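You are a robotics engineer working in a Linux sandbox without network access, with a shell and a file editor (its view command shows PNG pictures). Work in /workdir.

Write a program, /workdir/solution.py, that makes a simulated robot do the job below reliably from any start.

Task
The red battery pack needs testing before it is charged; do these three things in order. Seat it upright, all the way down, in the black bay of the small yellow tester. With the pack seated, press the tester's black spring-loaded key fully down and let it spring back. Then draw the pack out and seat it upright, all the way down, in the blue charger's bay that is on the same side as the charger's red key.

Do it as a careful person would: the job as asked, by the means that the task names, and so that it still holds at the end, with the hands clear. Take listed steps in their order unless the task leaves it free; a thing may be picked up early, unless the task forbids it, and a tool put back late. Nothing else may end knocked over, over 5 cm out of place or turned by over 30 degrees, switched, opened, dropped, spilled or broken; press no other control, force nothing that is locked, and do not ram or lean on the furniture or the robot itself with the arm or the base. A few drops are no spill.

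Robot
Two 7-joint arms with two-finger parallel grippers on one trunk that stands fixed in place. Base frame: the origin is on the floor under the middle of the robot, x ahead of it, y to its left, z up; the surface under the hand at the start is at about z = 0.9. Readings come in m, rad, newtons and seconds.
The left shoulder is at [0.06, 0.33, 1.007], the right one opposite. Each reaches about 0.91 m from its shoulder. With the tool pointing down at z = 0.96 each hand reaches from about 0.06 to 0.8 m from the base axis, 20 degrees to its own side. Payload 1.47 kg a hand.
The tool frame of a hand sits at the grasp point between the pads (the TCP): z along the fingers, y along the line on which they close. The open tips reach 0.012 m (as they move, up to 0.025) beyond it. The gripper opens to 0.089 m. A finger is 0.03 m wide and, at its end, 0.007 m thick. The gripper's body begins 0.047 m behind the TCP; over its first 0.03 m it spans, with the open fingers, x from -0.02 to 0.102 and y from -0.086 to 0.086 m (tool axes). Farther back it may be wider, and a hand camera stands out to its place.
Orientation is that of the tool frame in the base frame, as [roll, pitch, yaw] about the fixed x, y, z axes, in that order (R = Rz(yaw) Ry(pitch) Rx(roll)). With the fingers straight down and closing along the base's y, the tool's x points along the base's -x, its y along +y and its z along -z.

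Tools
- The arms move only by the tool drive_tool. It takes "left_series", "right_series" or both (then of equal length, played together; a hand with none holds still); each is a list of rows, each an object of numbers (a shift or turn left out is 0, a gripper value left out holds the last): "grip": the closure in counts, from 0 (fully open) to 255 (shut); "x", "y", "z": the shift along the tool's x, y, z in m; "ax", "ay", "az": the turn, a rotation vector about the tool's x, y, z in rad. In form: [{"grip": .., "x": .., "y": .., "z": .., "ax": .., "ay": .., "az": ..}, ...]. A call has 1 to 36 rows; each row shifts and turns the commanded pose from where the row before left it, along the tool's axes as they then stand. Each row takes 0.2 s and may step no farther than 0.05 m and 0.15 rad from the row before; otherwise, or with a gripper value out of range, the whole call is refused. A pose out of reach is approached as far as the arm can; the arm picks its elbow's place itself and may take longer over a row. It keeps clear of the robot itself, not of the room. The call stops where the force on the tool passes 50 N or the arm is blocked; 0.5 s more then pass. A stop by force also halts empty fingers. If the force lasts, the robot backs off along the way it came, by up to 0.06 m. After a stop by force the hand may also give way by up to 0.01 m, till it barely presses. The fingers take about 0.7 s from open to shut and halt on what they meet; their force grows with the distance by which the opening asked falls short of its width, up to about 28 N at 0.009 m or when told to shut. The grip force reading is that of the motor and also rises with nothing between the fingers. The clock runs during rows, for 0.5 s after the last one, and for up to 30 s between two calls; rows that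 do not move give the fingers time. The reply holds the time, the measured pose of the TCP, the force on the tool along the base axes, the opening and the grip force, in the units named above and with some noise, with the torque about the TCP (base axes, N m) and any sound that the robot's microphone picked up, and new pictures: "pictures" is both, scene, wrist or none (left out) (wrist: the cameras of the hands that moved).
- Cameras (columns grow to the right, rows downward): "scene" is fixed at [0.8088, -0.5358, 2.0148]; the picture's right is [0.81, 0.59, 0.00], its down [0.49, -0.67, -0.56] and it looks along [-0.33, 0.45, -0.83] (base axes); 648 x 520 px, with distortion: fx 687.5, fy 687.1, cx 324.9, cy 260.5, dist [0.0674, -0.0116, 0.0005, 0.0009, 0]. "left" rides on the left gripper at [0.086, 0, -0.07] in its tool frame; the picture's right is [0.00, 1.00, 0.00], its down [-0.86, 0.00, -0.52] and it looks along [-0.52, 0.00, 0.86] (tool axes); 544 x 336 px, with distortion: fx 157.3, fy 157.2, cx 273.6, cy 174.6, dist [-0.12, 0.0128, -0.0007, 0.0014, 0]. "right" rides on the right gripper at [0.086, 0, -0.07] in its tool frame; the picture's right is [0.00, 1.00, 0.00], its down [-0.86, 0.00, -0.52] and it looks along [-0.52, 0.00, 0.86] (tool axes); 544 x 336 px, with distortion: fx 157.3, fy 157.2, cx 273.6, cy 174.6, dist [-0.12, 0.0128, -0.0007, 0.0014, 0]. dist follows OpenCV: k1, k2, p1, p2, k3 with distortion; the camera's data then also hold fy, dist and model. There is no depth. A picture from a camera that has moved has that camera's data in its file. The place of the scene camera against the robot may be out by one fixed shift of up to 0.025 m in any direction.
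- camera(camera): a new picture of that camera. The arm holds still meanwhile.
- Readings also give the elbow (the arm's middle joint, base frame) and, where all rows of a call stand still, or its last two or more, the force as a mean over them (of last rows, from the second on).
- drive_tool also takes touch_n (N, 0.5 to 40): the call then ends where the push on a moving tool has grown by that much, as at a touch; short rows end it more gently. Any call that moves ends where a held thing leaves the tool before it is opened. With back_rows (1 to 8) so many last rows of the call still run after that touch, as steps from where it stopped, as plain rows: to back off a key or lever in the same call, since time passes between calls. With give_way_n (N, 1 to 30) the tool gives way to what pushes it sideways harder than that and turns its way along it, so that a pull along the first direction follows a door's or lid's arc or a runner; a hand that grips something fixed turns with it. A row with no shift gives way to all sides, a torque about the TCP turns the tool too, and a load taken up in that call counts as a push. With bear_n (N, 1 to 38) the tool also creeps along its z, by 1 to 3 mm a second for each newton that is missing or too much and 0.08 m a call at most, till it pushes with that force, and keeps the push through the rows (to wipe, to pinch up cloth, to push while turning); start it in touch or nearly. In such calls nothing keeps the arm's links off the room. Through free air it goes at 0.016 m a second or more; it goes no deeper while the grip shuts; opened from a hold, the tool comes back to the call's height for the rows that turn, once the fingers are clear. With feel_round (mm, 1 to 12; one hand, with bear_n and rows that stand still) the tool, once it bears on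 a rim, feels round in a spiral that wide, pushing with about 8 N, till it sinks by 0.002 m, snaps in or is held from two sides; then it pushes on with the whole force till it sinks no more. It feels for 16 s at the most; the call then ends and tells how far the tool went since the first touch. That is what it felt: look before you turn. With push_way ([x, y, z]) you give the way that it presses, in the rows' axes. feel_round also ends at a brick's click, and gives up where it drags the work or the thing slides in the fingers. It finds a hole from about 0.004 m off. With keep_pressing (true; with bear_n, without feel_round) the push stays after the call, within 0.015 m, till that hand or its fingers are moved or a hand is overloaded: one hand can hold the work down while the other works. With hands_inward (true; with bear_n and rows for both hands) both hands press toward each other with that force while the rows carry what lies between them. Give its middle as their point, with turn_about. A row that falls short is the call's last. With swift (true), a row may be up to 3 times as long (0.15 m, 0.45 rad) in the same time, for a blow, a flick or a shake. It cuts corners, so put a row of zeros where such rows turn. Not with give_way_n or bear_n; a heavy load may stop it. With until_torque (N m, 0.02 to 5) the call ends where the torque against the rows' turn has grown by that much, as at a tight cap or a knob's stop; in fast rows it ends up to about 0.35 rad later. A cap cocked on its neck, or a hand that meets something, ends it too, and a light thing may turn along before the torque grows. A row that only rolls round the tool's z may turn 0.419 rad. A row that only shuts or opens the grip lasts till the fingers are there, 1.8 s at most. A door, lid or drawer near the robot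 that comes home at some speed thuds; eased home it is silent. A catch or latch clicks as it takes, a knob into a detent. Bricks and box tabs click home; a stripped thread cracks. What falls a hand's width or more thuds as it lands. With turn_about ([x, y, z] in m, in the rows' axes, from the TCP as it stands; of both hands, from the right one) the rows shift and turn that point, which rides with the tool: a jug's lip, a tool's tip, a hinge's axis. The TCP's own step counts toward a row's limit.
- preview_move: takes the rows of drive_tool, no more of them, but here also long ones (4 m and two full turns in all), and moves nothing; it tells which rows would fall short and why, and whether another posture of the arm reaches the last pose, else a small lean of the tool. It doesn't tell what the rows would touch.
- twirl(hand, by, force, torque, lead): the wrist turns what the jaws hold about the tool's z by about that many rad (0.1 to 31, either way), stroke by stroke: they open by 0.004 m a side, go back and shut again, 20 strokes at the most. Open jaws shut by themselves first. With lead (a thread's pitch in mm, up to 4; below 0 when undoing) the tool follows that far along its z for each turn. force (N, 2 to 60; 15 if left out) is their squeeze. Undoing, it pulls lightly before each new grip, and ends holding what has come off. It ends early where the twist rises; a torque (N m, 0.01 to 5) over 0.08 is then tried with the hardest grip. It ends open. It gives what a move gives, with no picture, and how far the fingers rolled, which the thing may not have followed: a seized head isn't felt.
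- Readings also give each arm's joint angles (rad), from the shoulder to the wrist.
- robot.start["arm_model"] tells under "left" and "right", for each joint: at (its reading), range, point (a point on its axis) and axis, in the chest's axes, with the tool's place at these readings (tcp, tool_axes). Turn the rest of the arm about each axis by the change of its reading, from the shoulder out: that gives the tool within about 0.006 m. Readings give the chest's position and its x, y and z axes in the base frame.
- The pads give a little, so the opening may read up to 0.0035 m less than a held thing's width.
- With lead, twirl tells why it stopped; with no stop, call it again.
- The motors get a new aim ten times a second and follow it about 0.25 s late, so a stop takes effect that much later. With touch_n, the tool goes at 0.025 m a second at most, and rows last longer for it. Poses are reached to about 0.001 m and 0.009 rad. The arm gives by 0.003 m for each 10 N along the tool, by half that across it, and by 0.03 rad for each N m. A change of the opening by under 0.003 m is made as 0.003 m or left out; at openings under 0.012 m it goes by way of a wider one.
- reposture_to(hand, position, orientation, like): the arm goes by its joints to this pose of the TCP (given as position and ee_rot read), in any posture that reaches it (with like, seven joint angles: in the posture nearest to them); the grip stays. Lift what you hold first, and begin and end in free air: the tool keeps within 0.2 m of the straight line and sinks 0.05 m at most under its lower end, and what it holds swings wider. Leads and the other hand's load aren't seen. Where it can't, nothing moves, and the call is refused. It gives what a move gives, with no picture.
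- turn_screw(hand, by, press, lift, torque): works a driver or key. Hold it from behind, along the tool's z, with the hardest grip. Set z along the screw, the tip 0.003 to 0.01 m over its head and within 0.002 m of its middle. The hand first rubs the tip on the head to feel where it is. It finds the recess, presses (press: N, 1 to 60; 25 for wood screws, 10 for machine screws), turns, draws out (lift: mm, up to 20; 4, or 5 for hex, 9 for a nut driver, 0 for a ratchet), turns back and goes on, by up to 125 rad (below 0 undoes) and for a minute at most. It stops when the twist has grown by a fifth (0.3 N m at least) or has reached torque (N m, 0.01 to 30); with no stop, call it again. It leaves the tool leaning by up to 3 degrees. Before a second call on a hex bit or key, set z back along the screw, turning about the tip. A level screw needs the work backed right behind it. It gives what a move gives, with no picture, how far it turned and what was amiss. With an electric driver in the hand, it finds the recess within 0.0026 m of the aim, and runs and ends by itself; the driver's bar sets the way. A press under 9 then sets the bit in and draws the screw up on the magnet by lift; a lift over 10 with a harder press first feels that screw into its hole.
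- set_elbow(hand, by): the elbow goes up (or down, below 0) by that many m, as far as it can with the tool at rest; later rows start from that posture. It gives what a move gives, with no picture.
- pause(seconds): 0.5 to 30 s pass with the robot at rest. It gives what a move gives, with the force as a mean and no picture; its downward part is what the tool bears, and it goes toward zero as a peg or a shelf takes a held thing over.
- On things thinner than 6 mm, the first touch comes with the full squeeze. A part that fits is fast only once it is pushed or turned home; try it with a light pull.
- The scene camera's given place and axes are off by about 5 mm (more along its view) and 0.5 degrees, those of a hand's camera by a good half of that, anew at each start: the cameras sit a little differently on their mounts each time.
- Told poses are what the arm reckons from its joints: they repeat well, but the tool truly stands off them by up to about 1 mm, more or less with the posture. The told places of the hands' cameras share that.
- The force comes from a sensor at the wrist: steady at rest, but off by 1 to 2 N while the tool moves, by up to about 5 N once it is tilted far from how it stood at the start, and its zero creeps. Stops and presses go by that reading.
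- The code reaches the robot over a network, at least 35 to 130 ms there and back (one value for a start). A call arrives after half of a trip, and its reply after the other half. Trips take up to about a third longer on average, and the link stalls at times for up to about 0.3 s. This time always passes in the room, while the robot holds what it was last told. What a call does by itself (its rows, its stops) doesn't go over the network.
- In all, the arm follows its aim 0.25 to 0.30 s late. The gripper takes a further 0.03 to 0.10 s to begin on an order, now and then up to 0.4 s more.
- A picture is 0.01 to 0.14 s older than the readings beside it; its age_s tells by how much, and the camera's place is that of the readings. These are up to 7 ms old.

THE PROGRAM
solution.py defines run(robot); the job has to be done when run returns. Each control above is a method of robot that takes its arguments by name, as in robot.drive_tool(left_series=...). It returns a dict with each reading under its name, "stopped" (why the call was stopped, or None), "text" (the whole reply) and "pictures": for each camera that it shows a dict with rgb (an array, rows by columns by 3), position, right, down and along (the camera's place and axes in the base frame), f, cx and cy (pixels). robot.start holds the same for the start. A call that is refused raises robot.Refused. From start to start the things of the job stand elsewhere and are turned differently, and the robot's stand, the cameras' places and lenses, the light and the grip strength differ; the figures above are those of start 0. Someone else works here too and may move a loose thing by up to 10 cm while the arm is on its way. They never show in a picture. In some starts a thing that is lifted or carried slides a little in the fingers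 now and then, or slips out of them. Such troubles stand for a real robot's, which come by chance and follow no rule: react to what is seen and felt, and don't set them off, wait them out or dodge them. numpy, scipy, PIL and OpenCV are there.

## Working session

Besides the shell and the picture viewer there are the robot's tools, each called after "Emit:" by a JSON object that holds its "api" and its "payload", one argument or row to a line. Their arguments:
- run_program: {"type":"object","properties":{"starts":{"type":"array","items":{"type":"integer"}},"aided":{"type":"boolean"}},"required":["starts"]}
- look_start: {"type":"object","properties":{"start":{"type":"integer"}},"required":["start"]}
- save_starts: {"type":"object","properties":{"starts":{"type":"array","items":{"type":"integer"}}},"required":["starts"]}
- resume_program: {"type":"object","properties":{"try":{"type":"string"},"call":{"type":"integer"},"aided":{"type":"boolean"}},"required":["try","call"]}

Start 0 reads:
time: 0.0
left_position: [0.3612, 0.1504, 1.1647]
left_ee_rot: [3.14, -0.002, -3.142]
left_contact_force: [0.0, 0.0, 0.0]
left_wrist_torque: [0.0, 0.0, 0.0]
left_gripper_width: 0.0889
left_grasp_force: 0.1
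left_joint angles: [1.196, -0.433, -0.468, 1.833, -0.192, 1.702, -2.4]
left_elbow: [0.0531, 0.4129, 1.293]
right_position: [0.2955, -0.1238, 1.263]
right_ee_rot: [-3.141, 0.0, -3.141]
right_contact_force: [0.0, 0.0, 0.0]
right_wrist_torque: [0.0, 0.0, 0.0]
right_gripper_width: 0.0889
right_grasp_force: 0.0
right_joint angles: [0.81, -0.332, -0.061, 1.487, -0.021, 1.984, -2.398]
right_elbow: [0.0311, -0.365, 1.3008]
chest position: [-0.0001, 0.0001, 1.0072]
chest axes: [[1.0, 0.0, 0.0], [0.0, 1.0, 0.0], [0.0, 0.0, 1.0]]
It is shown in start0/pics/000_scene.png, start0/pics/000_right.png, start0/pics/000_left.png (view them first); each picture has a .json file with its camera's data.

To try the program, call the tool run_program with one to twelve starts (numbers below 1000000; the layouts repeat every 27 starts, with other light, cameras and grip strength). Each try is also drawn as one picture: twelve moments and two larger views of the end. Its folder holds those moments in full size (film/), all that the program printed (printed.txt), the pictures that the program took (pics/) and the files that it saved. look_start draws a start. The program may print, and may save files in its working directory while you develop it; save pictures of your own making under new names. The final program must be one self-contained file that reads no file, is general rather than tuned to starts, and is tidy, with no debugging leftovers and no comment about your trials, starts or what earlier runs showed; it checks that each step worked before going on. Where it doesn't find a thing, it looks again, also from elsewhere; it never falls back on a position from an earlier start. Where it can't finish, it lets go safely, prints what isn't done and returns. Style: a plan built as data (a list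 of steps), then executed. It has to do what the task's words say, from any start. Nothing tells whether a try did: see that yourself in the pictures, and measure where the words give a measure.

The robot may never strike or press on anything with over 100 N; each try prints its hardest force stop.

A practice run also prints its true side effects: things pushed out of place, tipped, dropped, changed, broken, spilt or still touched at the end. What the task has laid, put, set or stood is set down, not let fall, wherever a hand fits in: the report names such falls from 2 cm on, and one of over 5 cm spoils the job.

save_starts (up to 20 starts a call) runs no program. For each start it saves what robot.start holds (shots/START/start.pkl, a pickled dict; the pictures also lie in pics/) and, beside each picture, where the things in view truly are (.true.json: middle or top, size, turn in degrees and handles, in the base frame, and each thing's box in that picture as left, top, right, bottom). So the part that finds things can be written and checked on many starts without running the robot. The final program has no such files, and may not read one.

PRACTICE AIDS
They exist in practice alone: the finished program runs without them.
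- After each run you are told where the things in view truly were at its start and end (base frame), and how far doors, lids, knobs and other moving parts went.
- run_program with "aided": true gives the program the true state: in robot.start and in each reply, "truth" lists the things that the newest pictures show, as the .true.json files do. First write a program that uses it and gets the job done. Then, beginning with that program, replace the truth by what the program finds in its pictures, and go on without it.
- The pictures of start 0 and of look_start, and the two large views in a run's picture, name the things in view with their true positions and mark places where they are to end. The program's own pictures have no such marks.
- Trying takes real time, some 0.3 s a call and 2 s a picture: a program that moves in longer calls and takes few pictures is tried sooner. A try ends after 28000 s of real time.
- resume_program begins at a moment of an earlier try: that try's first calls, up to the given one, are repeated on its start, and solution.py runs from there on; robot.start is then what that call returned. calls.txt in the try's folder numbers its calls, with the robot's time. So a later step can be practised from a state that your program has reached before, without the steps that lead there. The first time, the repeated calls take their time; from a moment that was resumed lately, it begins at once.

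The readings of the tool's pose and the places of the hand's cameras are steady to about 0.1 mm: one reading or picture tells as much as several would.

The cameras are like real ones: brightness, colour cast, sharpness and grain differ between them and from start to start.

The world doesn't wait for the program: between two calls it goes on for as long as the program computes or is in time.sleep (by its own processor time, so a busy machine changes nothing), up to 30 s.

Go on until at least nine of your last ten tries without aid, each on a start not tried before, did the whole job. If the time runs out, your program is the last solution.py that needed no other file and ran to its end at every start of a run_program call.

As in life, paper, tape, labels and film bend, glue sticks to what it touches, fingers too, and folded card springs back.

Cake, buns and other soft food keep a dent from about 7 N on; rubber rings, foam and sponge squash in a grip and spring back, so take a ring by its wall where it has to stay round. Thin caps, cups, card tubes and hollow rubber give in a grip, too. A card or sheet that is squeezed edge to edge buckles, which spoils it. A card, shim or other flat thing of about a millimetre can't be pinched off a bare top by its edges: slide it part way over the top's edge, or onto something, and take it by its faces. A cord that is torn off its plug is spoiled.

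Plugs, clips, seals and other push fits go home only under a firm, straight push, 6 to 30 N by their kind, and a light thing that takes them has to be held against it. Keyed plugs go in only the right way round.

```bash
cd /workdir && ls -laR . | head -60 && cat start0/pics/*.json && python3 -c "import sys; print(sys.version)"; nproc; free -g
```

```text
.:
total 16
drwxr-xr-x  4 agent agent 4096 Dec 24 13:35 .
drwxr-xr-x 22 root  root  4096 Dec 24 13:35 ..
drwxr-xr-x  2 agent agent 4096 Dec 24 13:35 pics
drwxr-xr-x  3 agent agent 4096 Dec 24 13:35 start0

./pics:
total 8
drwxr-xr-x 2 agent agent 4096 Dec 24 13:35 .
drwxr-xr-x 4 agent agent 4096 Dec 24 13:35 ..

./start0:
total 12
drwxr-xr-x 3 agent agent 4096 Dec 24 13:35 .
drwxr-xr-x 4 agent agent 4096 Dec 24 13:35 ..
drwxr-xr-x 2 agent agent 4096 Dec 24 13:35 pics

./start0/pics:
total 1088
drwxr-xr-x 2 agent agent   4096 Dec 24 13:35 .
drwxr-xr-x 3 agent agent   4096 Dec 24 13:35 ..
-rw-r--r-- 1 agent agent    272 Jan  1  1970 000_left.json
-rw-r--r-- 1 agent agent 250814 Jan  1  1970 000_left.png
-rw-r--r-- 1 agent agent    273 Jan  1  1970 000_right.json
-rw-r--r-- 1 agent agent 275604 Jan  1  1970 000_right.png
-rw-r--r-- 1 agent agent    276 Jan  1  1970 000_scene.json
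-rw-r--r-- 1 agent agent 557191 Jan  1  1970 000_scene.png
{"position": [0.2761, 0.1503, 1.2354], "right": [-0.0017, 1.0, 0.0031], "down": [0.8564, -0.0002, 0.5164], "along": [0.5164, 0.0036, -0.8563], "f": 157.3, "cx": 273.6, "cy": 174.6, "fy": 157.2, "dist": [-0.12, 0.0128, -0.0007, 0.0014, 0], "model": "radial", "age_s": 0.04}{"position": [0.2089, -0.1233, 1.3333], "right": [-0.0013, 1.0, 0.0017], "down": [0.8553, 0.0003, 0.5181], "along": [0.5181, 0.0021, -0.8553], "f": 157.3, "cx": 273.6, "cy": 174.6, "fy": 157.2, "dist": [-0.12, 0.0128, -0.0007, 0.0014, 0], "model": "radial", "age_s": 0.027}{"position": [0.8088, -0.5358, 2.0148], "right": [0.8073, 0.5902, 0.0], "down": [0.4887, -0.6685, -0.5605], "along": [-0.3308, 0.4525, -0.8281], "f": 687.5, "cx": 324.9, "cy": 260.5, "fy": 687.1, "dist": [0.0674, -0.0116, 0.0005, 0.0009, 0], "model": "radial", "age_s": 0.017}3.13.15 (main, Aug  5 2026, 12:25:43) [GCC 15.3.0]
2
               total        used        free      shared  buff/cache   available
Mem:               3           0           3           0           0           3
Swap:              0           0           0
```

View /workdir/start0/pics/000_scene.png

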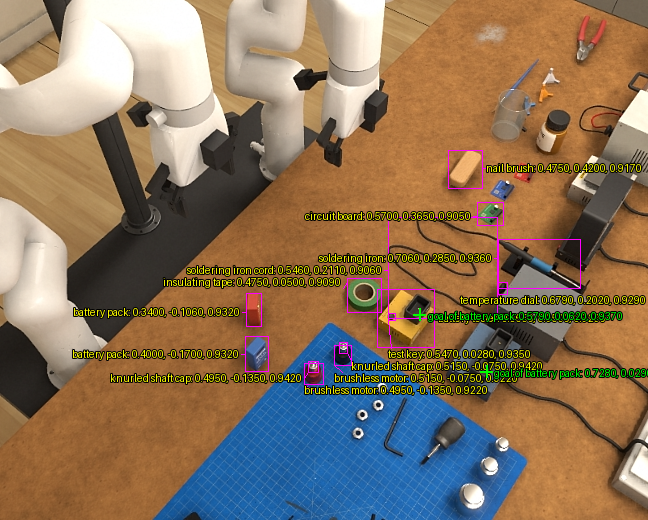

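View /workdir/start0/pics/000_right.png

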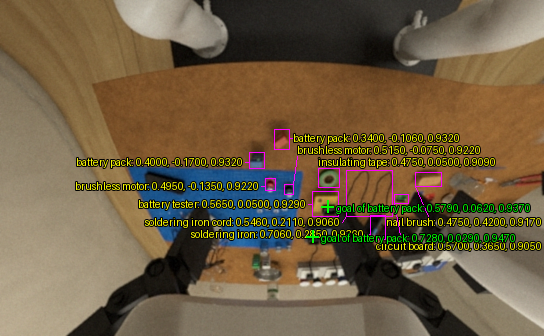

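View /workdir/start0/pics/000_left.png

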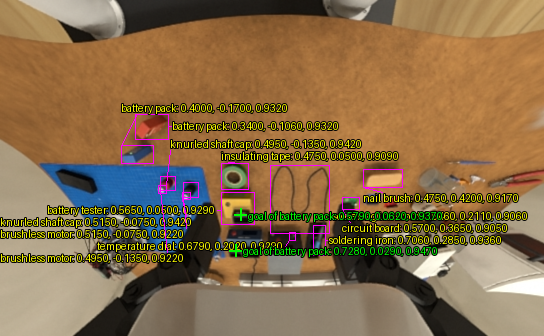

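Emit:
{"api": "save_starts", "payload": {
  "starts": [0,1,2,3,4,5,6,7,8,9,10,11,12,13,14,15,16,17,18,19]
}}

```text
shots/0: start.pkl, pics/000_scene.true.json, pics/000_right.true.json, pics/000_left.true.json
shots/1: start.pkl, pics/000_scene.true.json, pics/000_right.true.json, pics/000_left.true.json
shots/2: start.pkl, pics/000_scene.true.json, pics/000_right.true.json, pics/000_left.true.json
shots/3: start.pkl, pics/000_scene.true.json, pics/000_right.true.json, pics/000_left.true.json
shots/4: start.pkl, pics/000_scene.true.json, pics/000_right.true.json, pics/000_left.true.json
shots/5: start.pkl, pics/000_scene.true.json, pics/000_right.true.json, pics/000_left.true.json
shots/6: start.pkl, pics/000_scene.true.json, pics/000_right.true.json, pics/000_left.true.json
shots/7: start.pkl, pics/000_scene.true.json, pics/000_right.true.json, pics/000_left.true.json
shots/8: start.pkl, pics/000_scene.true.json, pics/000_right.true.json, pics/000_left.true.json
shots/9: start.pkl, pics/000_scene.true.json, pics/000_right.true.json, pics/000_left.true.json
shots/10: start.pkl, pics/000_scene.true.json, pics/000_right.true.json, pics/000_left.true.json
shots/11: start.pkl, pics/000_scene.true.json, pics/000_right.true.json, pics/000_left.true.json
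shots/12: start.pkl, pics/000_scene.true.json, pics/000_right.true.json, pics/000_left.true.json
shots/13: start.pkl, pics/000_scene.true.json, pics/000_right.true.json, pics/000_left.true.json
shots/14: start.pkl, pics/000_scene.true.json, pics/000_right.true.json, pics/000_left.true.json
shots/15: start.pkl, pics/000_scene.true.json, pics/000_right.true.json, pics/000_left.true.json
shots/16: start.pkl, pics/000_scene.true.json, pics/000_right.true.json, pics/000_left.true.json
shots/17: start.pkl, pics/000_scene.true.json, pics/000_right.true.json, pics/000_left.true.json
shots/18: start.pkl, pics/000_scene.true.json, pics/000_right.true.json, pics/000_left.true.json
shots/19: start.pkl, pics/000_scene.true.json, pics/000_right.true.json, pics/000_left.true.json
```

Emit:
{"api": "save_starts", "payload": {
  "starts": [20,21,22,23,24,25,26,27,28,29,30,31,32,33,34,35,36,37,38,39]
}}

```text
shots/20: start.pkl, pics/000_scene.true.json, pics/000_right.true.json, pics/000_left.true.json
start 21: the simulator could not run this start; take another
shots/22: start.pkl, pics/000_scene.true.json, pics/000_right.true.json, pics/000_left.true.json
shots/23: start.pkl, pics/000_scene.true.json, pics/000_right.true.json, pics/000_left.true.json
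shots/24: start.pkl, pics/000_scene.true.json, pics/000_right.true.json, pics/000_left.true.json
shots/25: start.pkl, pics/000_scene.true.json, pics/000_right.true.json, pics/000_left.true.json
shots/26: start.pkl, pics/000_scene.true.json, pics/000_right.true.json, pics/000_left.true.json
shots/27: start.pkl, pics/000_scene.true.json, pics/000_right.true.json, pics/000_left.true.json
shots/28: start.pkl, pics/000_scene.true.json, pics/000_right.true.json, pics/000_left.true.json
shots/29: start.pkl, pics/000_scene.true.json, pics/000_right.true.json, pics/000_left.true.json
shots/30: start.pkl, pics/000_scene.true.json, pics/000_right.true.json, pics/000_left.true.json
shots/31: start.pkl, pics/000_scene.true.json, pics/000_right.true.json, pics/000_left.true.json
shots/32: start.pkl, pics/000_scene.true.json, pics/000_right.true.json, pics/000_left.true.json
shots/33: start.pkl, pics/000_scene.true.json, pics/000_right.true.json, pics/000_left.true.json
shots/34: start.pkl, pics/000_scene.true.json, pics/000_right.true.json, pics/000_left.true.json
shots/35: start.pkl, pics/000_scene.true.json, pics/000_right.true.json, pics/000_left.true.json
shots/36: start.pkl, pics/000_scene.true.json, pics/000_right.true.json, pics/000_left.true.json
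shots/37: start.pkl, pics/000_scene.true.json, pics/000_right.true.json, pics/000_left.true.json
shots/38: start.pkl, pics/000_scene.true.json, pics/000_right.true.json, pics/000_left.true.json
shots/39: start.pkl, pics/000_scene.true.json, pics/000_right.true.json, pics/000_left.true.json
```

```bash
cd /workdir && ls -R shots/0 && cat shots/0/pics/000_scene.true.json && python3 -c "
import pickle
d=pickle.load(open('shots/0/start.pkl','rb'))
for k,v in d.items():
    if k=='pictures':
        for c,p in v.items(): print(c,{a:(b.shape if hasattr(b,'shape') else b) for a,b in p.items()})
    else: print(k,repr(v))
"
```

```text
shots/0:
pics
start.pkl

shots/0/pics:
000_left.json
000_left.png
000_left.true.json
000_right.json
000_right.png
000_right.true.json
000_scene.json
000_scene.png
000_scene.true.json
{"time_s": 0.0, "things": [{"name": "battery pack", "centre": [0.34, -0.106, 0.932], "size": [0.034, 0.02, 0.064], "yaw": 127.0, "tilt": 0, "foot_top_z": [0.9, 0.964], "box": [246, 293, 261, 326]}, {"name": "tester bay", "top": [0.579, 0.062, 0.937], "size": [0.037, 0.023], "yaw": -90.0}, {"name": "test key", "centre": [0.547, 0.028, 0.935], "handles": [[0.547, 0.028, 0.937]], "moves": "slides", "axis": [0.0, 0.0, -1.0], "now": -0.0, "shut_open": [0.0, 0.002], "box": [388, 313, 395, 320]}, {"name": "charger right bay", "top": [0.728, 0.029, 0.947], "size": [0.037, 0.023], "yaw": -90.0}, {"name": "insulating tape", "centre": [0.475, 0.05, 0.909], "size": [0.062, 0.062, 0.019], "yaw": -90.0, "tilt": 0, "foot_top_z": [0.9, 0.919], "box": [347, 278, 381, 312]}, {"name": "soldering iron cord", "centre": [0.546, 0.211, 0.906], "corners": [[0.618, 0.285, 0.941], [0.461, 0.27, 0.902], [0.455, 0.165, 0.902], [0.683, 0.142, 0.915]], "top_z": 0.941, "box": [388, 217, 497, 318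]}, {"name": "battery tester", "centre": [0.565, 0.05, 0.929], "size": [0.076, 0.07, 0.058], "yaw": -90.0, "tilt": 0, "foot_top_z": [0.9, 0.958], "box": [377, 289, 434, 347]}, {"name": "battery pack", "centre": [0.4, -0.17, 0.932], "size": [0.034, 0.02, 0.064], "yaw": -90.0, "tilt": 0, "foot_top_z": [0.9, 0.964], "box": [245, 336, 268, 371]}, {"name": "knurled shaft cap", "centre": [0.515, -0.075, 0.942], "size": [0.015, 0.015, 0.016], "yaw": -90.0, "tilt": 0, "foot_top_z": [0.934, 0.95], "box": [339, 342, 347, 353]}, {"name": "brushless motor", "centre": [0.515, -0.075, 0.922], "size": [0.032, 0.032, 0.039], "yaw": -90.0, "tilt": 0, "foot_top_z": [0.903, 0.942], "box": [334, 345, 351, 365]}, {"name": "knurled shaft cap", "centre": [0.495, -0.135, 0.942], "size": [0.015, 0.015, 0.016], "yaw": -90.0, "tilt": 0, "foot_top_z": [0.934, 0.95], "box": [308, 361, 318, 372]}, {"name": "nail brush", "centre": [0.475, 0.42, 0.917], "size": [0.095, 0.036, 0.034], "yaw": -86.0, "tilt": 0, "foot_top_z": [0.9, 0.934], "box": [448, 150, 482, 188]}, {"name": "temperature dial", "centre": [0.679, 0.202, 0.929], "handles": [[0.676, 0.202, 0.929]], "moves": "turns", "axis": [1.0, 0.0, 0.0], "pivot": [0.69, 0.202, 0.929], "now": 90.0, "shut_open": [0.0, 270.0], "box": [498, 282, 507, 294]}, {"name": "brushless motor", "centre": [0.495, -0.135, 0.922], "size": [0.032, 0.032, 0.039], "yaw": -90.0, "tilt": 0, "foot_top_z": [0.903, 0.942], "box": [304, 363, 323, 384]}, {"name": "circuit board", "centre": [0.57, 0.365, 0.905], "size": [0.046, 0.034, 0.011], "yaw": -96.0, "tilt": 0, "foot_top_z": [0.9, 0.911], "box": [477, 202, 503, 225]}, {"name": "soldering iron", "centre": [0.706, 0.285, 0.936], "size": [0.015, 0.17, 0.015], "yaw": -90.0, "tilt": 3, "foot_top_z": [0.924, 0.948], "box": [498, 239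, 580, 288]}]}stopped None
text 'time: 0.0\nleft_position: [0.3612, 0.1504, 1.1647]\nleft_ee_rot: [3.14, -0.002, -3.142]\nleft_contact_force: [0.0, 0.0, 0.0]\nleft_wrist_torque: [0.0, 0.0, 0.0]\nleft_gripper_width: 0.0889\nleft_grasp_force: 0.1\nleft_joint angles: [1.196, -0.433, -0.468, 1.833, -0.192, 1.702, -2.4]\nleft_elbow: [0.0531, 0.4129, 1.293]\nright_position: [0.2955, -0.1238, 1.263]\nright_ee_rot: [-3.141, 0.0, -3.141]\nright_contact_force: [0.0, 0.0, 0.0]\nright_wrist_torque: [0.0, 0.0, 0.0]\nright_gripper_width: 0.0889\nright_grasp_force: 0.0\nright_joint angles: [0.81, -0.332, -0.061, 1.487, -0.021, 1.984, -2.398]\nright_elbow: [0.0311, -0.365, 1.3008]\nchest position: [-0.0001, 0.0001, 1.0072]\nchest axes: [[1.0, 0.0, 0.0], [0.0, 1.0, 0.0], [0.0, 0.0, 1.0]]'
time 0.0
left_position [0.3612, 0.1504, 1.1647]
left_ee_rot [3.14, -0.002, -3.142]
left_contact_force [0.0, 0.0, 0.0]
left_wrist_torque [0.0, 0.0, 0.0]
left_gripper_width 0.0889
left_grasp_force 0.1
left_joint angles [1.196, -0.433, -0.468, 1.833, -0.192, 1.702, -2.4]
left_elbow [0.0531, 0.4129, 1.293]
right_position [0.2955, -0.1238, 1.263]
right_ee_rot [-3.141, 0.0, -3.141]
right_contact_force [0.0, 0.0, 0.0]
right_wrist_torque [0.0, 0.0, 0.0]
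right_gripper_width 0.0889
right_grasp_force 0.0
right_joint angles [0.81, -0.332, -0.061, 1.487, -0.021, 1.984, -2.398]
right_elbow [0.0311, -0.365, 1.3008]
chest position [-0.0001, 0.0001, 1.0072]
chest axes [[1.0, 0.0, 0.0], [0.0, 1.0, 0.0], [0.0, 0.0, 1.0]]
scene {'position': (3,), 'right': (3,), 'down': (3,), 'along': (3,), 'f': 687.5, 'cx': 324.9, 'cy': 260.5, 'fy': 687.1, 'dist': (5,), 'model': 'radial', 'age_s': 0.017, 'rgb': (520, 648, 3)}
right {'position': (3,), 'right': (3,), 'down': (3,), 'along': (3,), 'f': 157.3, 'cx': 273.6, 'cy': 174.6, 'fy': 157.2, 'dist': (5,), 'model': 'radial', 'age_s': 0.027, 'rgb': (336, 544, 3)}
left {'position': (3,), 'right': (3,), 'down': (3,), 'along': (3,), 'f': 157.3, 'cx': 273.6, 'cy': 174.6, 'fy': 157.2, 'dist': (5,), 'model': 'radial', 'age_s': 0.04, 'rgb': (336, 544, 3)}
arm_model {'left': {'at': [1.19625, -0.43319, -0.46705, 1.83225, -0.19199, 1.701, -2.3993], 'range': [[-3.05433, 3.05433], [-2.02458, 2.05949], [-3.05433, 3.05433], [-0.05236, 3.15905], [-3.05433, 3.05433], [-1.65806, 3.10669], [-3.05433, 3.05433]], 'point': [[0.06, 0.33, 0.0], [0.06, 0.33, 0.0], [0.015, 0.4444, 0.2659], [0.0526, 0.4135, 0.2856], [0.3058, 0.2013, 0.4047], [0.3058, 0.2013, 0.4047], [0.3616, 0.1501, 0.3075]], 'axis': [[0.0, 0.0, -1.0], [0.9307, 0.3658, 0.0], [0.1535, -0.3906, -0.9077], [0.6814, 0.707, -0.189], [-0.731, 0.6704, -0.1273], [0.6759, 0.737, 0.0002], [0.0017, -0.0018, 1.0]], 'slides': [False, False, False, False, False, False, False], 'tcp': [0.3614, 0.1504, 0.1577], 'tool_axes': [[-1.0, 0.0, 0.0017], [0.0, 1.0, 0.0018], [-0.0017, 0.0018, -1.0]]}, 'right': {'at': [0.80983, -0.33161, -0.06021, 1.48702, -0.02147, 1.98479, -2.39773], 'range': [[-3.05433, 3.05433], [-2.02458, 2.05949], [-3.05433, 3.05433], [-0.05236, 3.15905], [-3.05433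, 3.05433], [-1.65806, 3.10669], [-3.05433, 3.05433]], 'point': [[0.06, -0.33, 0.0], [0.06, -0.33, 0.0], [-0.0058, -0.3991, 0.277], [0.0307, -0.3654, 0.2941], [0.2395, -0.1754, 0.503], [0.2395, -0.1754, 0.503], [0.2954, -0.1239, 0.406]], 'axis': [[0.0, 0.0, 1.0], [-0.7241, 0.6897, 0.0], [-0.2245, -0.2357, 0.9455], [-0.6835, 0.7297, 0.0196], [0.6733, 0.62, 0.4029], [-0.6774, 0.7357, 0.0], [0.0004, 0.0004, -1.0]], 'slides': [False, False, False, False, False, False, False], 'tcp': [0.2955, -0.1238, 0.2562], 'tool_axes': [[-1.0, -0.0003, -0.0004], [-0.0003, 1.0, 0.0004], [0.0004, 0.0004, -1.0]]}}
```

```bash
cd /workdir && mkdir -p dev && cat > dev/mont.py <<'E'
import pickle,json,sys,numpy as np,cv2,os
ids=[int(a) for a in sys.argv[3:]]
cam=sys.argv[1]
ims=[]
for i in ids:
    d=pickle.load(open(f'shots/{i}/start.pkl','rb'))
    im=d['pictures'][cam]['rgb'][:,:,::-1].copy()
    cv2.putText(im,str(i),(5,25),0,0.9,(0,255,255),2)
    ims.append(im)
while len(ims)%3: ims.append(ims[0]*0)
cv2.imwrite(sys.argv[2],np.vstack([np.hstack(ims[k:k+3]) for k in range(0,len(ims),3)]))
E
python3 dev/mont.py scene dev/m1.png 0 1 2 3 4 5; python3 dev/mont.py scene dev/m2.png 6 7 8 9 10 11
python3 - <<'E'
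import json,pickle,os
for i in range(40):
    if not os.path.exists(f'shots/{i}'): continue
    th={}
    for c in ['scene','left','right']:
        for t in json.load(open(f'shots/{i}/pics/000_{c}.true.json'))['things']:
            th[(t['name'],tuple(t.get('centre',t.get('top'))))]=t
    d=pickle.load(open(f'shots/{i}/start.pkl','rb'))
    print(i,d['left_position'],d['right_position'],d['pictures']['scene']['position'],d['chest position'])
    for k,t in sorted(th.items()):
        if any(s in k[0] for s in ['battery','bay','key','charger']): print('    ',k,t.get('size'),t.get('yaw'))
E
```

```text
0 [0.3612, 0.1504, 1.1647] [0.2955, -0.1238, 1.263] [ 0.8088 -0.5358  2.0148] [-0.0001, 0.0001, 1.0072]
     ('battery pack', (0.34, -0.106, 0.932)) [0.034, 0.02, 0.064] 127.0
     ('battery pack', (0.4, -0.17, 0.932)) [0.034, 0.02, 0.064] -90.0
     ('battery tester', (0.565, 0.05, 0.929)) [0.076, 0.07, 0.058] -90.0
     ('charger right bay', (0.728, 0.029, 0.947)) [0.037, 0.023] -90.0
     ('test key', (0.547, 0.028, 0.935)) None None
     ('tester bay', (0.579, 0.062, 0.937)) [0.037, 0.023] -90.0
1 [0.3329, 0.2057, 1.1944] [0.3847, -0.0728, 1.2201] [0.9266 0.1557 1.6955] [-0.0001, 0.0003, 1.007]
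     ('battery pack', (0.342, 0.191, 0.932)) [0.034, 0.02, 0.064] -131.0
     ('battery pack', (0.4, -0.17, 0.932)) [0.034, 0.02, 0.064] -90.0
     ('battery tester', (0.565, 0.05, 0.929)) [0.076, 0.07, 0.058] -90.0
     ('charger right bay', (0.728, 0.029, 0.947)) [0.037, 0.023] -90.0
     ('test key', (0.547, 0.028, 0.935)) None None
     ('tester bay', (0.579, 0.062, 0.937)) [0.037, 0.023] -90.0
2 [0.3701, 0.1277, 1.1682] [0.3514, -0.1724, 1.2009] [0.8416 0.5098 1.5757] [-0.0, 0.0002, 1.007]
     ('battery pack', (0.286, -0.012, 0.932)) [0.034, 0.02, 0.064] -142.0
     ('battery pack', (0.45, -0.22, 0.932)) [0.034, 0.02, 0.064] -90.0
     ('battery tester', (0.615, 0.0, 0.929)) [0.076, 0.07, 0.058] -90.0
     ('charger right bay', (0.778, -0.021, 0.947)) [0.037, 0.023] -90.0
     ('test key', (0.597, -0.022, 0.935)) None None
     ('tester bay', (0.629, 0.012, 0.937)) [0.037, 0.023] -90.0
3 [0.3364, 0.2006, 1.1764] [0.3077, -0.0892, 1.2569] [1.0191 0.2342 1.6254] [-0.0001, -0.0002, 1.007]
     ('battery pack', (0.431, 0.099, 0.932)) [0.034, 0.02, 0.064] -148.0
     ('battery pack', (0.45, -0.17, 0.932)) [0.034, 0.02, 0.064] -90.0
     ('battery tester', (0.615, 0.05, 0.929)) [0.076, 0.07, 0.058] -90.0
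     ('charger right bay', (0.778, 0.029, 0.947)) [0.037, 0.023] -90.0
     ('test key', (0.597, 0.028, 0.935)) None None
     ('tester bay', (0.629, 0.062, 0.937)) [0.037, 0.023] -90.0
4 [0.3516, 0.172, 1.1822] [0.3664, -0.1379, 1.2527] [0.6572 0.4602 1.758 ] [-0.0001, 0.0, 1.0068]
     ('battery pack', (0.298, -0.077, 0.932)) [0.034, 0.02, 0.064] 78.0
     ('battery pack', (0.45, -0.17, 0.932)) [0.034, 0.02, 0.064] -90.0
     ('battery tester', (0.615, 0.05, 0.929)) [0.076, 0.07, 0.058] -90.0
     ('charger right bay', (0.778, 0.029, 0.947)) [0.037, 0.023] -90.0
     ('test key', (0.597, 0.028, 0.935)) None None
     ('tester bay', (0.629, 0.062, 0.937)) [0.037, 0.023] -90.0
5 [0.4018, 0.2291, 1.2002] [0.3121, -0.0749, 1.2443] [ 0.9837 -0.3512  1.5468] [0.0001, -0.0001, 1.007]
     ('battery pack', (0.498, 0.058, 0.932)) [0.034, 0.02, 0.064] 144.0
     ('battery pack', (0.5, -0.12, 0.932)) [0.034, 0.02, 0.064] -90.0
     ('battery tester', (0.665, 0.1, 0.929)) [0.076, 0.07, 0.058] -90.0
     ('charger right bay', (0.828, 0.079, 0.947)) [0.037, 0.023] -90.0
     ('test key', (0.647, 0.078, 0.935)) None None
     ('tester bay', (0.679, 0.112, 0.937)) [0.037, 0.023] -90.0
6 [0.3608, 0.1525, 1.2467] [0.3675, -0.1347, 1.2512] [ 0.8732 -0.0146  1.7456] [-0.0001, -0.0, 1.0069]
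     ('battery pack', (0.301, 0.034, 0.932)) [0.034, 0.02, 0.064] -112.0
     ('battery pack', (0.4, -0.17, 0.932)) [0.034, 0.02, 0.064] -90.0
     ('battery tester', (0.565, 0.05, 0.929)) [0.076, 0.07, 0.058] -90.0
     ('charger right bay', (0.728, 0.029, 0.947)) [0.037, 0.023] -90.0
     ('test key', (0.547, 0.028, 0.935)) None None
     ('tester bay', (0.579, 0.062, 0.937)) [0.037, 0.023] -90.0
7 [0.3426, 0.1899, 1.185] [0.3102, -0.0799, 1.2573] [0.632  0.6808 1.5556] [0.0002, -0.0002, 1.007]
     ('battery pack', (0.278, -0.033, 0.932)) [0.034, 0.02, 0.064] 113.0
     ('battery pack', (0.4, -0.12, 0.932)) [0.034, 0.02, 0.064] -90.0
     ('battery tester', (0.565, 0.1, 0.929)) [0.076, 0.07, 0.058] -90.0
     ('charger right bay', (0.728, 0.079, 0.947)) [0.037, 0.023] -90.0
     ('soldering station power key', (0.688, 0.21, 0.941)) None None
     ('test key', (0.547, 0.078, 0.935)) None None
     ('tester bay', (0.579, 0.112, 0.937)) [0.037, 0.023] -90.0
8 [0.3539, 0.169, 1.2013] [0.369, -0.1315, 1.1869] [0.6263 0.5493 1.6486] [-0.0, 0.0, 1.0072]
     ('battery pack', (0.419, 0.069, 0.932)) [0.034, 0.02, 0.064] -75.0
     ('battery pack', (0.45, -0.22, 0.932)) [0.034, 0.02, 0.064] -90.0
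     ('battery tester', (0.615, 0.0, 0.929)) [0.076, 0.07, 0.058] -90.0
     ('charger right bay', (0.778, -0.021, 0.947)) [0.037, 0.023] -90.0
     ('test key', (0.597, -0.022, 0.935)) None None
     ('tester bay', (0.629, 0.012, 0.937)) [0.037, 0.023] -90.0
9 [0.3508, 0.1736, 1.2628] [0.3093, -0.0837, 1.2632] [ 0.6875 -0.8081  1.9035] [-0.0, 0.0, 1.007]
     ('battery pack', (0.419, -0.138, 0.932)) [0.034, 0.02, 0.064] -89.0
     ('battery pack', (0.5, -0.12, 0.932)) [0.034, 0.02, 0.064] -90.0
     ('charger right bay', (0.828, 0.079, 0.947)) [0.037, 0.023] -90.0
     ('test key', (0.647, 0.078, 0.935)) None None
     ('tester bay', (0.679, 0.112, 0.937)) [0.037, 0.023] -90.0
10 [0.3578, 0.1603, 1.1711] [0.3803, -0.0949, 1.2111] [0.9511 0.4621 1.5382] [-0.0002, -0.0, 1.007]
     ('battery pack', (0.41, 0.025, 0.932)) [0.034, 0.02, 0.064] 168.0
     ('battery pack', (0.45, -0.17, 0.932)) [0.034, 0.02, 0.064] -90.0
     ('battery tester', (0.615, 0.05, 0.929)) [0.076, 0.07, 0.058] -90.0
     ('charger right bay', (0.778, 0.029, 0.947)) [0.037, 0.023] -90.0
     ('test key', (0.597, 0.028, 0.935)) None None
     ('tester bay', (0.629, 0.062, 0.937)) [0.037, 0.023] -90.0
11 [0.3697, 0.1298, 1.2089] [0.3731, -0.1206, 1.1986] [ 0.9472 -0.1763  1.689 ] [-0.0, -0.0, 1.007]
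     ('battery pack', (0.414, -0.061, 0.932)) [0.034, 0.02, 0.064] -137.0
     ('battery pack', (0.45, -0.17, 0.932)) [0.034, 0.02, 0.064] -90.0
     ('battery tester', (0.615, 0.05, 0.929)) [0.076, 0.07, 0.058] -90.0
     ('charger right bay', (0.778, 0.029, 0.947)) [0.037, 0.023] -90.0
     ('test key', (0.597, 0.028, 0.935)) None None
     ('tester bay', (0.629, 0.062, 0.937)) [0.037, 0.023] -90.0
12 [0.3629, 0.1474, 1.2327] [0.3641, -0.1447, 1.1916] [ 0.8632 -0.3138  1.7052] [0.0, 0.0001, 1.0071]
     ('battery pack', (0.368, 0.036, 0.932)) [0.034, 0.02, 0.064] -180.0
     ('battery pack', (0.45, -0.17, 0.932)) [0.034, 0.02, 0.064] -90.0
     ('battery tester', (0.615, 0.05, 0.929)) [0.076, 0.07, 0.058] -90.0
     ('charger right bay', (0.778, 0.029, 0.947)) [0.037, 0.023] -90.0
     ('test key', (0.597, 0.028, 0.935)) None None
     ('tester bay', (0.629, 0.062, 0.937)) [0.037, 0.023] -90.0
13 [0.3459, 0.1838, 1.252] [0.3584, -0.1564, 1.1574] [ 0.8183 -0.2847  1.724 ] [0.0001, -0.0001, 1.0071]
     ('battery pack', (0.431, 0.064, 0.932)) [0.034, 0.02, 0.064] 16.0
     ('battery pack', (0.45, -0.17, 0.932)) [0.034, 0.02, 0.064] -90.0
     ('battery tester', (0.615, 0.05, 0.929)) [0.076, 0.07, 0.058] -90.0
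     ('charger right bay', (0.778, 0.029, 0.947)) [0.037, 0.023] -90.0
     ('test key', (0.597, 0.028, 0.935)) None None
     ('tester bay', (0.629, 0.062, 0.937)) [0.037, 0.023] -90.0
14 [0.3729, 0.1191, 1.2391] [0.3404, -0.1931, 1.2332] [1.0594 0.1896 1.5799] [-0.0001, -0.0, 1.0068]
     ('battery pack', (0.23, -0.132, 0.932)) [0.034, 0.02, 0.064] -152.0
     ('battery pack', (0.45, -0.22, 0.932)) [0.034, 0.02, 0.064] -90.0
     ('battery tester', (0.615, 0.0, 0.929)) [0.076, 0.07, 0.058] -90.0
     ('charger right bay', (0.778, -0.021, 0.947)) [0.037, 0.023] -90.0
     ('test key', (0.597, -0.022, 0.935)) None None
     ('tester bay', (0.629, 0.012, 0.937)) [0.037, 0.023] -90.0
15 [0.3518, 0.1721, 1.2268] [0.3512, -0.1744, 1.1839] [ 0.8928 -0.2364  1.7819] [-0.0001, -0.0, 1.0071]
     ('battery pack', (0.348, -0.148, 0.932)) [0.034, 0.02, 0.064] -115.0
     ('battery pack', (0.5, -0.17, 0.932)) [0.034, 0.02, 0.064] -90.0
     ('charger right bay', (0.828, 0.029, 0.947)) [0.037, 0.023] -90.0
     ('test key', (0.647, 0.028, 0.935)) None None
     ('tester bay', (0.679, 0.062, 0.937)) [0.037, 0.023] -90.0
16 [0.3252, 0.2184, 1.2338] [0.3786, -0.1007, 1.2052] [1.0109 0.215  1.6534] [0.0, -0.0001, 1.0069]
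     ('battery pack', (0.317, 0.001, 0.932)) [0.034, 0.02, 0.064] 136.0
     ('battery pack', (0.45, -0.12, 0.932)) [0.034, 0.02, 0.064] -90.0
     ('battery tester', (0.615, 0.1, 0.929)) [0.076, 0.07, 0.058] -90.0
     ('charger right bay', (0.778, 0.079, 0.947)) [0.037, 0.023] -90.0
     ('test key', (0.597, 0.078, 0.935)) None None
     ('tester bay', (0.629, 0.112, 0.937)) [0.037, 0.023] -90.0
17 [0.3777, 0.1027, 1.1682] [0.3333, -0.2058, 1.2268] [ 0.8622 -0.4905  1.6216] [-0.0002, -0.0002, 1.0069]
     ('battery pack', (0.379, -0.266, 0.932)) [0.034, 0.02, 0.064] 165.0
     ('battery pack', (0.4, -0.17, 0.932)) [0.034, 0.02, 0.064] -90.0
     ('battery tester', (0.565, 0.05, 0.929)) [0.076, 0.07, 0.058] -90.0
     ('charger right bay', (0.728, 0.029, 0.947)) [0.037, 0.023] -90.0
     ('test key', (0.547, 0.028, 0.935)) None None
     ('tester bay', (0.579, 0.062, 0.937)) [0.037, 0.023] -90.0
18 [0.3628, 0.1476, 1.2476] [0.3423, -0.1917, 1.1966] [0.7573 0.3586 1.7585] [0.0, 0.0, 1.0071]
     ('battery pack', (0.415, -0.183, 0.932)) [0.034, 0.02, 0.064] -20.0
     ('battery pack', (0.5, -0.22, 0.932)) [0.034, 0.02, 0.064] -90.0
     ('charger right bay', (0.828, -0.021, 0.947)) [0.037, 0.023] -90.0
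     ('test key', (0.647, -0.022, 0.935)) None None
     ('tester bay', (0.679, 0.012, 0.937)) [0.037, 0.023] -90.0
19 [0.3435, 0.1879, 1.2622] [0.3657, -0.1391, 1.2553] [0.8097 0.3162 1.7652] [-0.0, 0.0, 1.0071]
     ('battery pack', (0.384, -0.218, 0.932)) [0.034, 0.02, 0.064] 19.0
     ('battery pack', (0.45, -0.12, 0.932)) [0.034, 0.02, 0.064] -90.0
     ('battery tester', (0.615, 0.1, 0.929)) [0.076, 0.07, 0.058] -90.0
     ('charger right bay', (0.778, 0.079, 0.947)) [0.037, 0.023] -90.0
     ('test key', (0.597, 0.078, 0.935)) None None
     ('tester bay', (0.629, 0.112, 0.937)) [0.037, 0.023] -90.0
20 [0.3565, 0.1617, 1.167] [0.3607, -0.1534, 1.2354] [0.6958 0.6226 1.4905] [0.0001, -0.0001, 1.0071]
     ('battery pack', (0.371, -0.184, 0.932)) [0.034, 0.02, 0.064] 7.0
     ('battery pack', (0.4, -0.12, 0.932)) [0.034, 0.02, 0.064] -90.0
     ('battery tester', (0.565, 0.1, 0.929)) [0.076, 0.07, 0.058] -90.0
     ('charger right bay', (0.728, 0.079, 0.947)) [0.037, 0.023] -90.0
     ('test key', (0.547, 0.078, 0.935)) None None
     ('tester bay', (0.579, 0.112, 0.937)) [0.037, 0.023] -90.0
22 [0.3658, 0.1412, 1.202] [0.3446, -0.1862, 1.1763] [0.9773 0.3644 1.6034] [-0.0001, -0.0, 1.0072]
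     ('battery pack', (0.448, -0.143, 0.932)) [0.034, 0.02, 0.064] 112.0
     ('battery pack', (0.5, -0.17, 0.932)) [0.034, 0.02, 0.064] -90.0
     ('battery tester', (0.665, 0.05, 0.929)) [0.076, 0.07, 0.058] -90.0
     ('charger right bay', (0.828, 0.029, 0.947)) [0.037, 0.023] -90.0
     ('test key', (0.647, 0.028, 0.935)) None None
     ('tester bay', (0.679, 0.062, 0.937)) [0.037, 0.023] -90.0
23 [0.3651, 0.1423, 1.1665] [0.3443, -0.1864, 1.2297] [ 0.8082 -0.6068  1.6202] [-0.0001, 0.0001, 1.0071]
     ('battery pack', (0.318, -0.191, 0.932)) [0.034, 0.02, 0.064] -144.0
     ('battery pack', (0.5, -0.17, 0.932)) [0.034, 0.02, 0.064] -90.0
     ('battery tester', (0.665, 0.05, 0.929)) [0.076, 0.07, 0.058] -90.0
     ('charger right bay', (0.828, 0.029, 0.947)) [0.037, 0.023] -90.0
     ('test key', (0.647, 0.028, 0.935)) None None
     ('tester bay', (0.679, 0.062, 0.937)) [0.037, 0.023] -90.0
24 [0.3427, 0.1896, 1.2171] [0.3664, -0.1378, 1.2496] [0.7852 0.5276 1.6054] [-0.0001, 0.0001, 1.0071]
     ('battery pack', (0.433, -0.214, 0.932)) [0.034, 0.02, 0.064] 17.0
     ('battery pack', (0.45, -0.12, 0.932)) [0.034, 0.02, 0.064] -90.0
     ('battery tester', (0.615, 0.1, 0.929)) [0.076, 0.07, 0.058] -90.0
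     ('charger right bay', (0.778, 0.079, 0.947)) [0.037, 0.023] -90.0
     ('test key', (0.597, 0.078, 0.935)) None None
     ('tester bay', (0.629, 0.112, 0.937)) [0.037, 0.023] -90.0
25 [0.334, 0.2041, 1.2136] [0.3099, -0.083, 1.2415] [ 0.6321 -0.6083  1.5074] [-0.0001, -0.0001, 1.0068]
     ('battery pack', (0.352, 0.098, 0.932)) [0.034, 0.02, 0.064] -78.0
     ('battery pack', (0.45, -0.17, 0.932)) [0.034, 0.02, 0.064] -90.0
     ('battery tester', (0.615, 0.05, 0.929)) [0.076, 0.07, 0.058] -90.0
     ('charger right bay', (0.778, 0.029, 0.947)) [0.037, 0.023] -90.0
     ('test key', (0.597, 0.028, 0.935)) None None
     ('tester bay', (0.629, 0.062, 0.937)) [0.037, 0.023] -90.0
26 [0.3284, 0.2131, 1.2056] [0.3773, -0.1039, 1.2327] [0.9527 0.7699 1.8807] [0.0, -0.0001, 1.0071]
     ('battery pack', (0.32, -0.088, 0.932)) [0.034, 0.02, 0.064] 106.0
     ('battery pack', (0.45, -0.12, 0.932)) [0.034, 0.02, 0.064] -90.0
     ('battery tester', (0.615, 0.1, 0.929)) [0.076, 0.07, 0.058] -90.0
     ('charger right bay', (0.778, 0.079, 0.947)) [0.037, 0.023] -90.0
     ('test key', (0.597, 0.078, 0.935)) None None
     ('tester bay', (0.629, 0.112, 0.937)) [0.037, 0.023] -90.0
27 [0.3584, 0.158, 1.2198] [0.3543, -0.1663, 1.2562] [0.7794 0.2946 1.7293] [0.0001, 0.0001, 1.007]
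     ('battery pack', (0.34, -0.106, 0.932)) [0.034, 0.02, 0.064] 127.0
     ('battery pack', (0.4, -0.17, 0.932)) [0.034, 0.02, 0.064] -90.0
     ('battery tester', (0.565, 0.05, 0.929)) [0.076, 0.07, 0.058] -90.0
     ('charger right bay', (0.728, 0.029, 0.947)) [0.037, 0.023] -90.0
     ('test key', (0.547, 0.028, 0.935)) None None
     ('tester bay', (0.579, 0.062, 0.937)) [0.037, 0.023] -90.0
28 [0.3379, 0.1976, 1.1724] [0.3817, -0.0851, 1.23] [0.9014 0.0423 1.7208] [0.0001, 0.0002, 1.0071]
     ('battery pack', (0.342, 0.191, 0.932)) [0.034, 0.02, 0.064] -131.0
     ('battery pack', (0.4, -0.17, 0.932)) [0.034, 0.02, 0.064] -90.0
     ('battery tester', (0.565, 0.05, 0.929)) [0.076, 0.07, 0.058] -90.0
     ('charger right bay', (0.728, 0.029, 0.947)) [0.037, 0.023] -90.0
     ('test key', (0.547, 0.028, 0.935)) None None
     ('tester bay', (0.579, 0.062, 0.937)) [0.037, 0.023] -90.0
29 [0.3717, 0.1232, 1.1772] [0.3594, -0.1551, 1.232] [ 1.0389 -0.0834  1.6461] [-0.0001, -0.0, 1.0071]
     ('battery pack', (0.286, -0.012, 0.932)) [0.034, 0.02, 0.064] -142.0
     ('battery pack', (0.45, -0.22, 0.932)) [0.034, 0.02, 0.064] -90.0
     ('battery tester', (0.615, 0.0, 0.929)) [0.076, 0.07, 0.058] -90.0
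     ('charger right bay', (0.778, -0.021, 0.947)) [0.037, 0.023] -90.0
     ('test key', (0.597, -0.022, 0.935)) None None
     ('tester bay', (0.629, 0.012, 0.937)) [0.037, 0.023] -90.0
30 [0.3382, 0.1975, 1.1985] [0.3604, -0.153, 1.1952] [1.0804 0.1571 1.5648] [-0.0, 0.0001, 1.0069]
     ('battery pack', (0.431, 0.099, 0.932)) [0.034, 0.02, 0.064] -148.0
     ('battery pack', (0.45, -0.17, 0.932)) [0.034, 0.02, 0.064] -90.0
     ('battery tester', (0.615, 0.05, 0.929)) [0.076, 0.07, 0.058] -90.0
     ('charger right bay', (0.778, 0.029, 0.947)) [0.037, 0.023] -90.0
     ('test key', (0.597, 0.028, 0.935)) None None
     ('tester bay', (0.629, 0.062, 0.937)) [0.037, 0.023] -90.0
31 [0.3573, 0.1593, 1.226] [0.3507, -0.173, 1.234] [ 1.0577 -0.0512  1.6242] [0.0001, 0.0, 1.007]
     ('battery pack', (0.298, -0.077, 0.932)) [0.034, 0.02, 0.064] 78.0
     ('battery pack', (0.45, -0.17, 0.932)) [0.034, 0.02, 0.064] -90.0
     ('battery tester', (0.615, 0.05, 0.929)) [0.076, 0.07, 0.058] -90.0
     ('charger right bay', (0.778, 0.029, 0.947)) [0.037, 0.023] -90.0
     ('test key', (0.597, 0.028, 0.935)) None None
     ('tester bay', (0.629, 0.062, 0.937)) [0.037, 0.023] -90.0
32 [0.3308, 0.2095, 1.209] [0.3133, -0.0663, 1.2329] [0.8171 0.5751 1.5981] [0.0002, 0.0002, 1.0069]
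     ('battery pack', (0.498, 0.058, 0.932)) [0.034, 0.02, 0.064] 144.0
     ('battery pack', (0.5, -0.12, 0.932)) [0.034, 0.02, 0.064] -90.0
     ('charger right bay', (0.828, 0.079, 0.947)) [0.037, 0.023] -90.0
     ('test key', (0.647, 0.078, 0.935)) None None
     ('tester bay', (0.679, 0.112, 0.937)) [0.037, 0.023] -90.0
33 [0.3547, 0.166, 1.2223] [0.3602, -0.1556, 1.1832] [ 0.7083 -0.5585  1.5775] [0.0001, -0.0001, 1.007]
     ('battery pack', (0.301, 0.034, 0.932)) [0.034, 0.02, 0.064] -112.0
     ('battery pack', (0.4, -0.17, 0.932)) [0.034, 0.02, 0.064] -90.0
     ('battery tester', (0.565, 0.05, 0.929)) [0.076, 0.07, 0.058] -90.0
     ('charger right bay', (0.728, 0.029, 0.947)) [0.037, 0.023] -90.0
     ('test key', (0.547, 0.028, 0.935)) None None
     ('tester bay', (0.579, 0.062, 0.937)) [0.037, 0.023] -90.0
34 [0.3559, 0.1628, 1.1939] [0.365, -0.1419, 1.2067] [1.0092 0.0468 1.6238] [0.0, -0.0, 1.0072]
     ('battery pack', (0.278, -0.033, 0.932)) [0.034, 0.02, 0.064] 113.0
     ('battery pack', (0.4, -0.12, 0.932)) [0.034, 0.02, 0.064] -90.0
     ('battery tester', (0.565, 0.1, 0.929)) [0.076, 0.07, 0.058] -90.0
     ('charger right bay', (0.728, 0.079, 0.947)) [0.037, 0.023] -90.0
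     ('test key', (0.547, 0.078, 0.935)) None None
     ('tester bay', (0.579, 0.112, 0.937)) [0.037, 0.023] -90.0
35 [0.3484, 0.1791, 1.2255] [0.3626, -0.1477, 1.1933] [1.0621 0.1002 1.6065] [-0.0001, -0.0001, 1.0068]
     ('battery pack', (0.419, 0.069, 0.932)) [0.034, 0.02, 0.064] -75.0
     ('battery pack', (0.45, -0.22, 0.932)) [0.034, 0.02, 0.064] -90.0
     ('battery tester', (0.615, 0.0, 0.929)) [0.076, 0.07, 0.058] -90.0
     ('charger right bay', (0.778, -0.021, 0.947)) [0.037, 0.023] -90.0
     ('test key', (0.597, -0.022, 0.935)) None None
     ('tester bay', (0.629, 0.012, 0.937)) [0.037, 0.023] -90.0
36 [0.3513, 0.1723, 1.1789] [0.2959, -0.1231, 1.2622] [1.158  0.1622 1.5529] [-0.0001, 0.0001, 1.007]
     ('battery pack', (0.419, -0.138, 0.932)) [0.034, 0.02, 0.064] -88.0
     ('battery pack', (0.5, -0.12, 0.932)) [0.034, 0.02, 0.064] -90.0
     ('battery tester', (0.665, 0.1, 0.929)) [0.076, 0.07, 0.058] -90.0
     ('charger right bay', (0.828, 0.079, 0.947)) [0.037, 0.023] -90.0
     ('test key', (0.647, 0.078, 0.935)) None None
     ('tester bay', (0.679, 0.112, 0.937)) [0.037, 0.023] -90.0
37 [0.361, 0.1508, 1.1752] [0.3688, -0.132, 1.2195] [ 0.8841 -0.2643  1.7008] [0.0001, -0.0001, 1.007]
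     ('battery pack', (0.41, 0.025, 0.932)) [0.034, 0.02, 0.064] 168.0
     ('battery pack', (0.45, -0.17, 0.932)) [0.034, 0.02, 0.064] -90.0
     ('battery tester', (0.615, 0.05, 0.929)) [0.076, 0.07, 0.058] -90.0
     ('charger right bay', (0.778, 0.029, 0.947)) [0.037, 0.023] -90.0
     ('test key', (0.597, 0.028, 0.935)) None None
     ('tester bay', (0.629, 0.062, 0.937)) [0.037, 0.023] -90.0
38 [0.3704, 0.1305, 1.2005] [0.3576, -0.16, 1.1633] [1.0997 0.3346 1.9705] [-0.0001, -0.0001, 1.007]
     ('battery pack', (0.414, -0.061, 0.932)) [0.034, 0.02, 0.064] -137.0
     ('battery pack', (0.45, -0.17, 0.932)) [0.034, 0.02, 0.064] -90.0
     ('battery tester', (0.615, 0.05, 0.929)) [0.076, 0.07, 0.058] -90.0
     ('charger right bay', (0.778, 0.029, 0.947)) [0.037, 0.023] -90.0
     ('test key', (0.597, 0.028, 0.935)) None None
     ('tester bay', (0.629, 0.062, 0.937)) [0.037, 0.023] -90.0
39 [0.359, 0.1578, 1.2293] [0.3778, -0.1034, 1.1711] [ 0.9389 -0.2283  1.677 ] [-0.0001, -0.0, 1.0071]
     ('battery pack', (0.368, 0.036, 0.932)) [0.034, 0.02, 0.064] -180.0
     ('battery pack', (0.45, -0.17, 0.932)) [0.034, 0.02, 0.064] -90.0
     ('battery tester', (0.615, 0.05, 0.929)) [0.076, 0.07, 0.058] -90.0
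     ('charger right bay', (0.778, 0.029, 0.947)) [0.037, 0.023] -90.0
     ('test key', (0.597, 0.028, 0.935)) None None
     ('tester bay', (0.629, 0.062, 0.937)) [0.037, 0.023] -90.0
```

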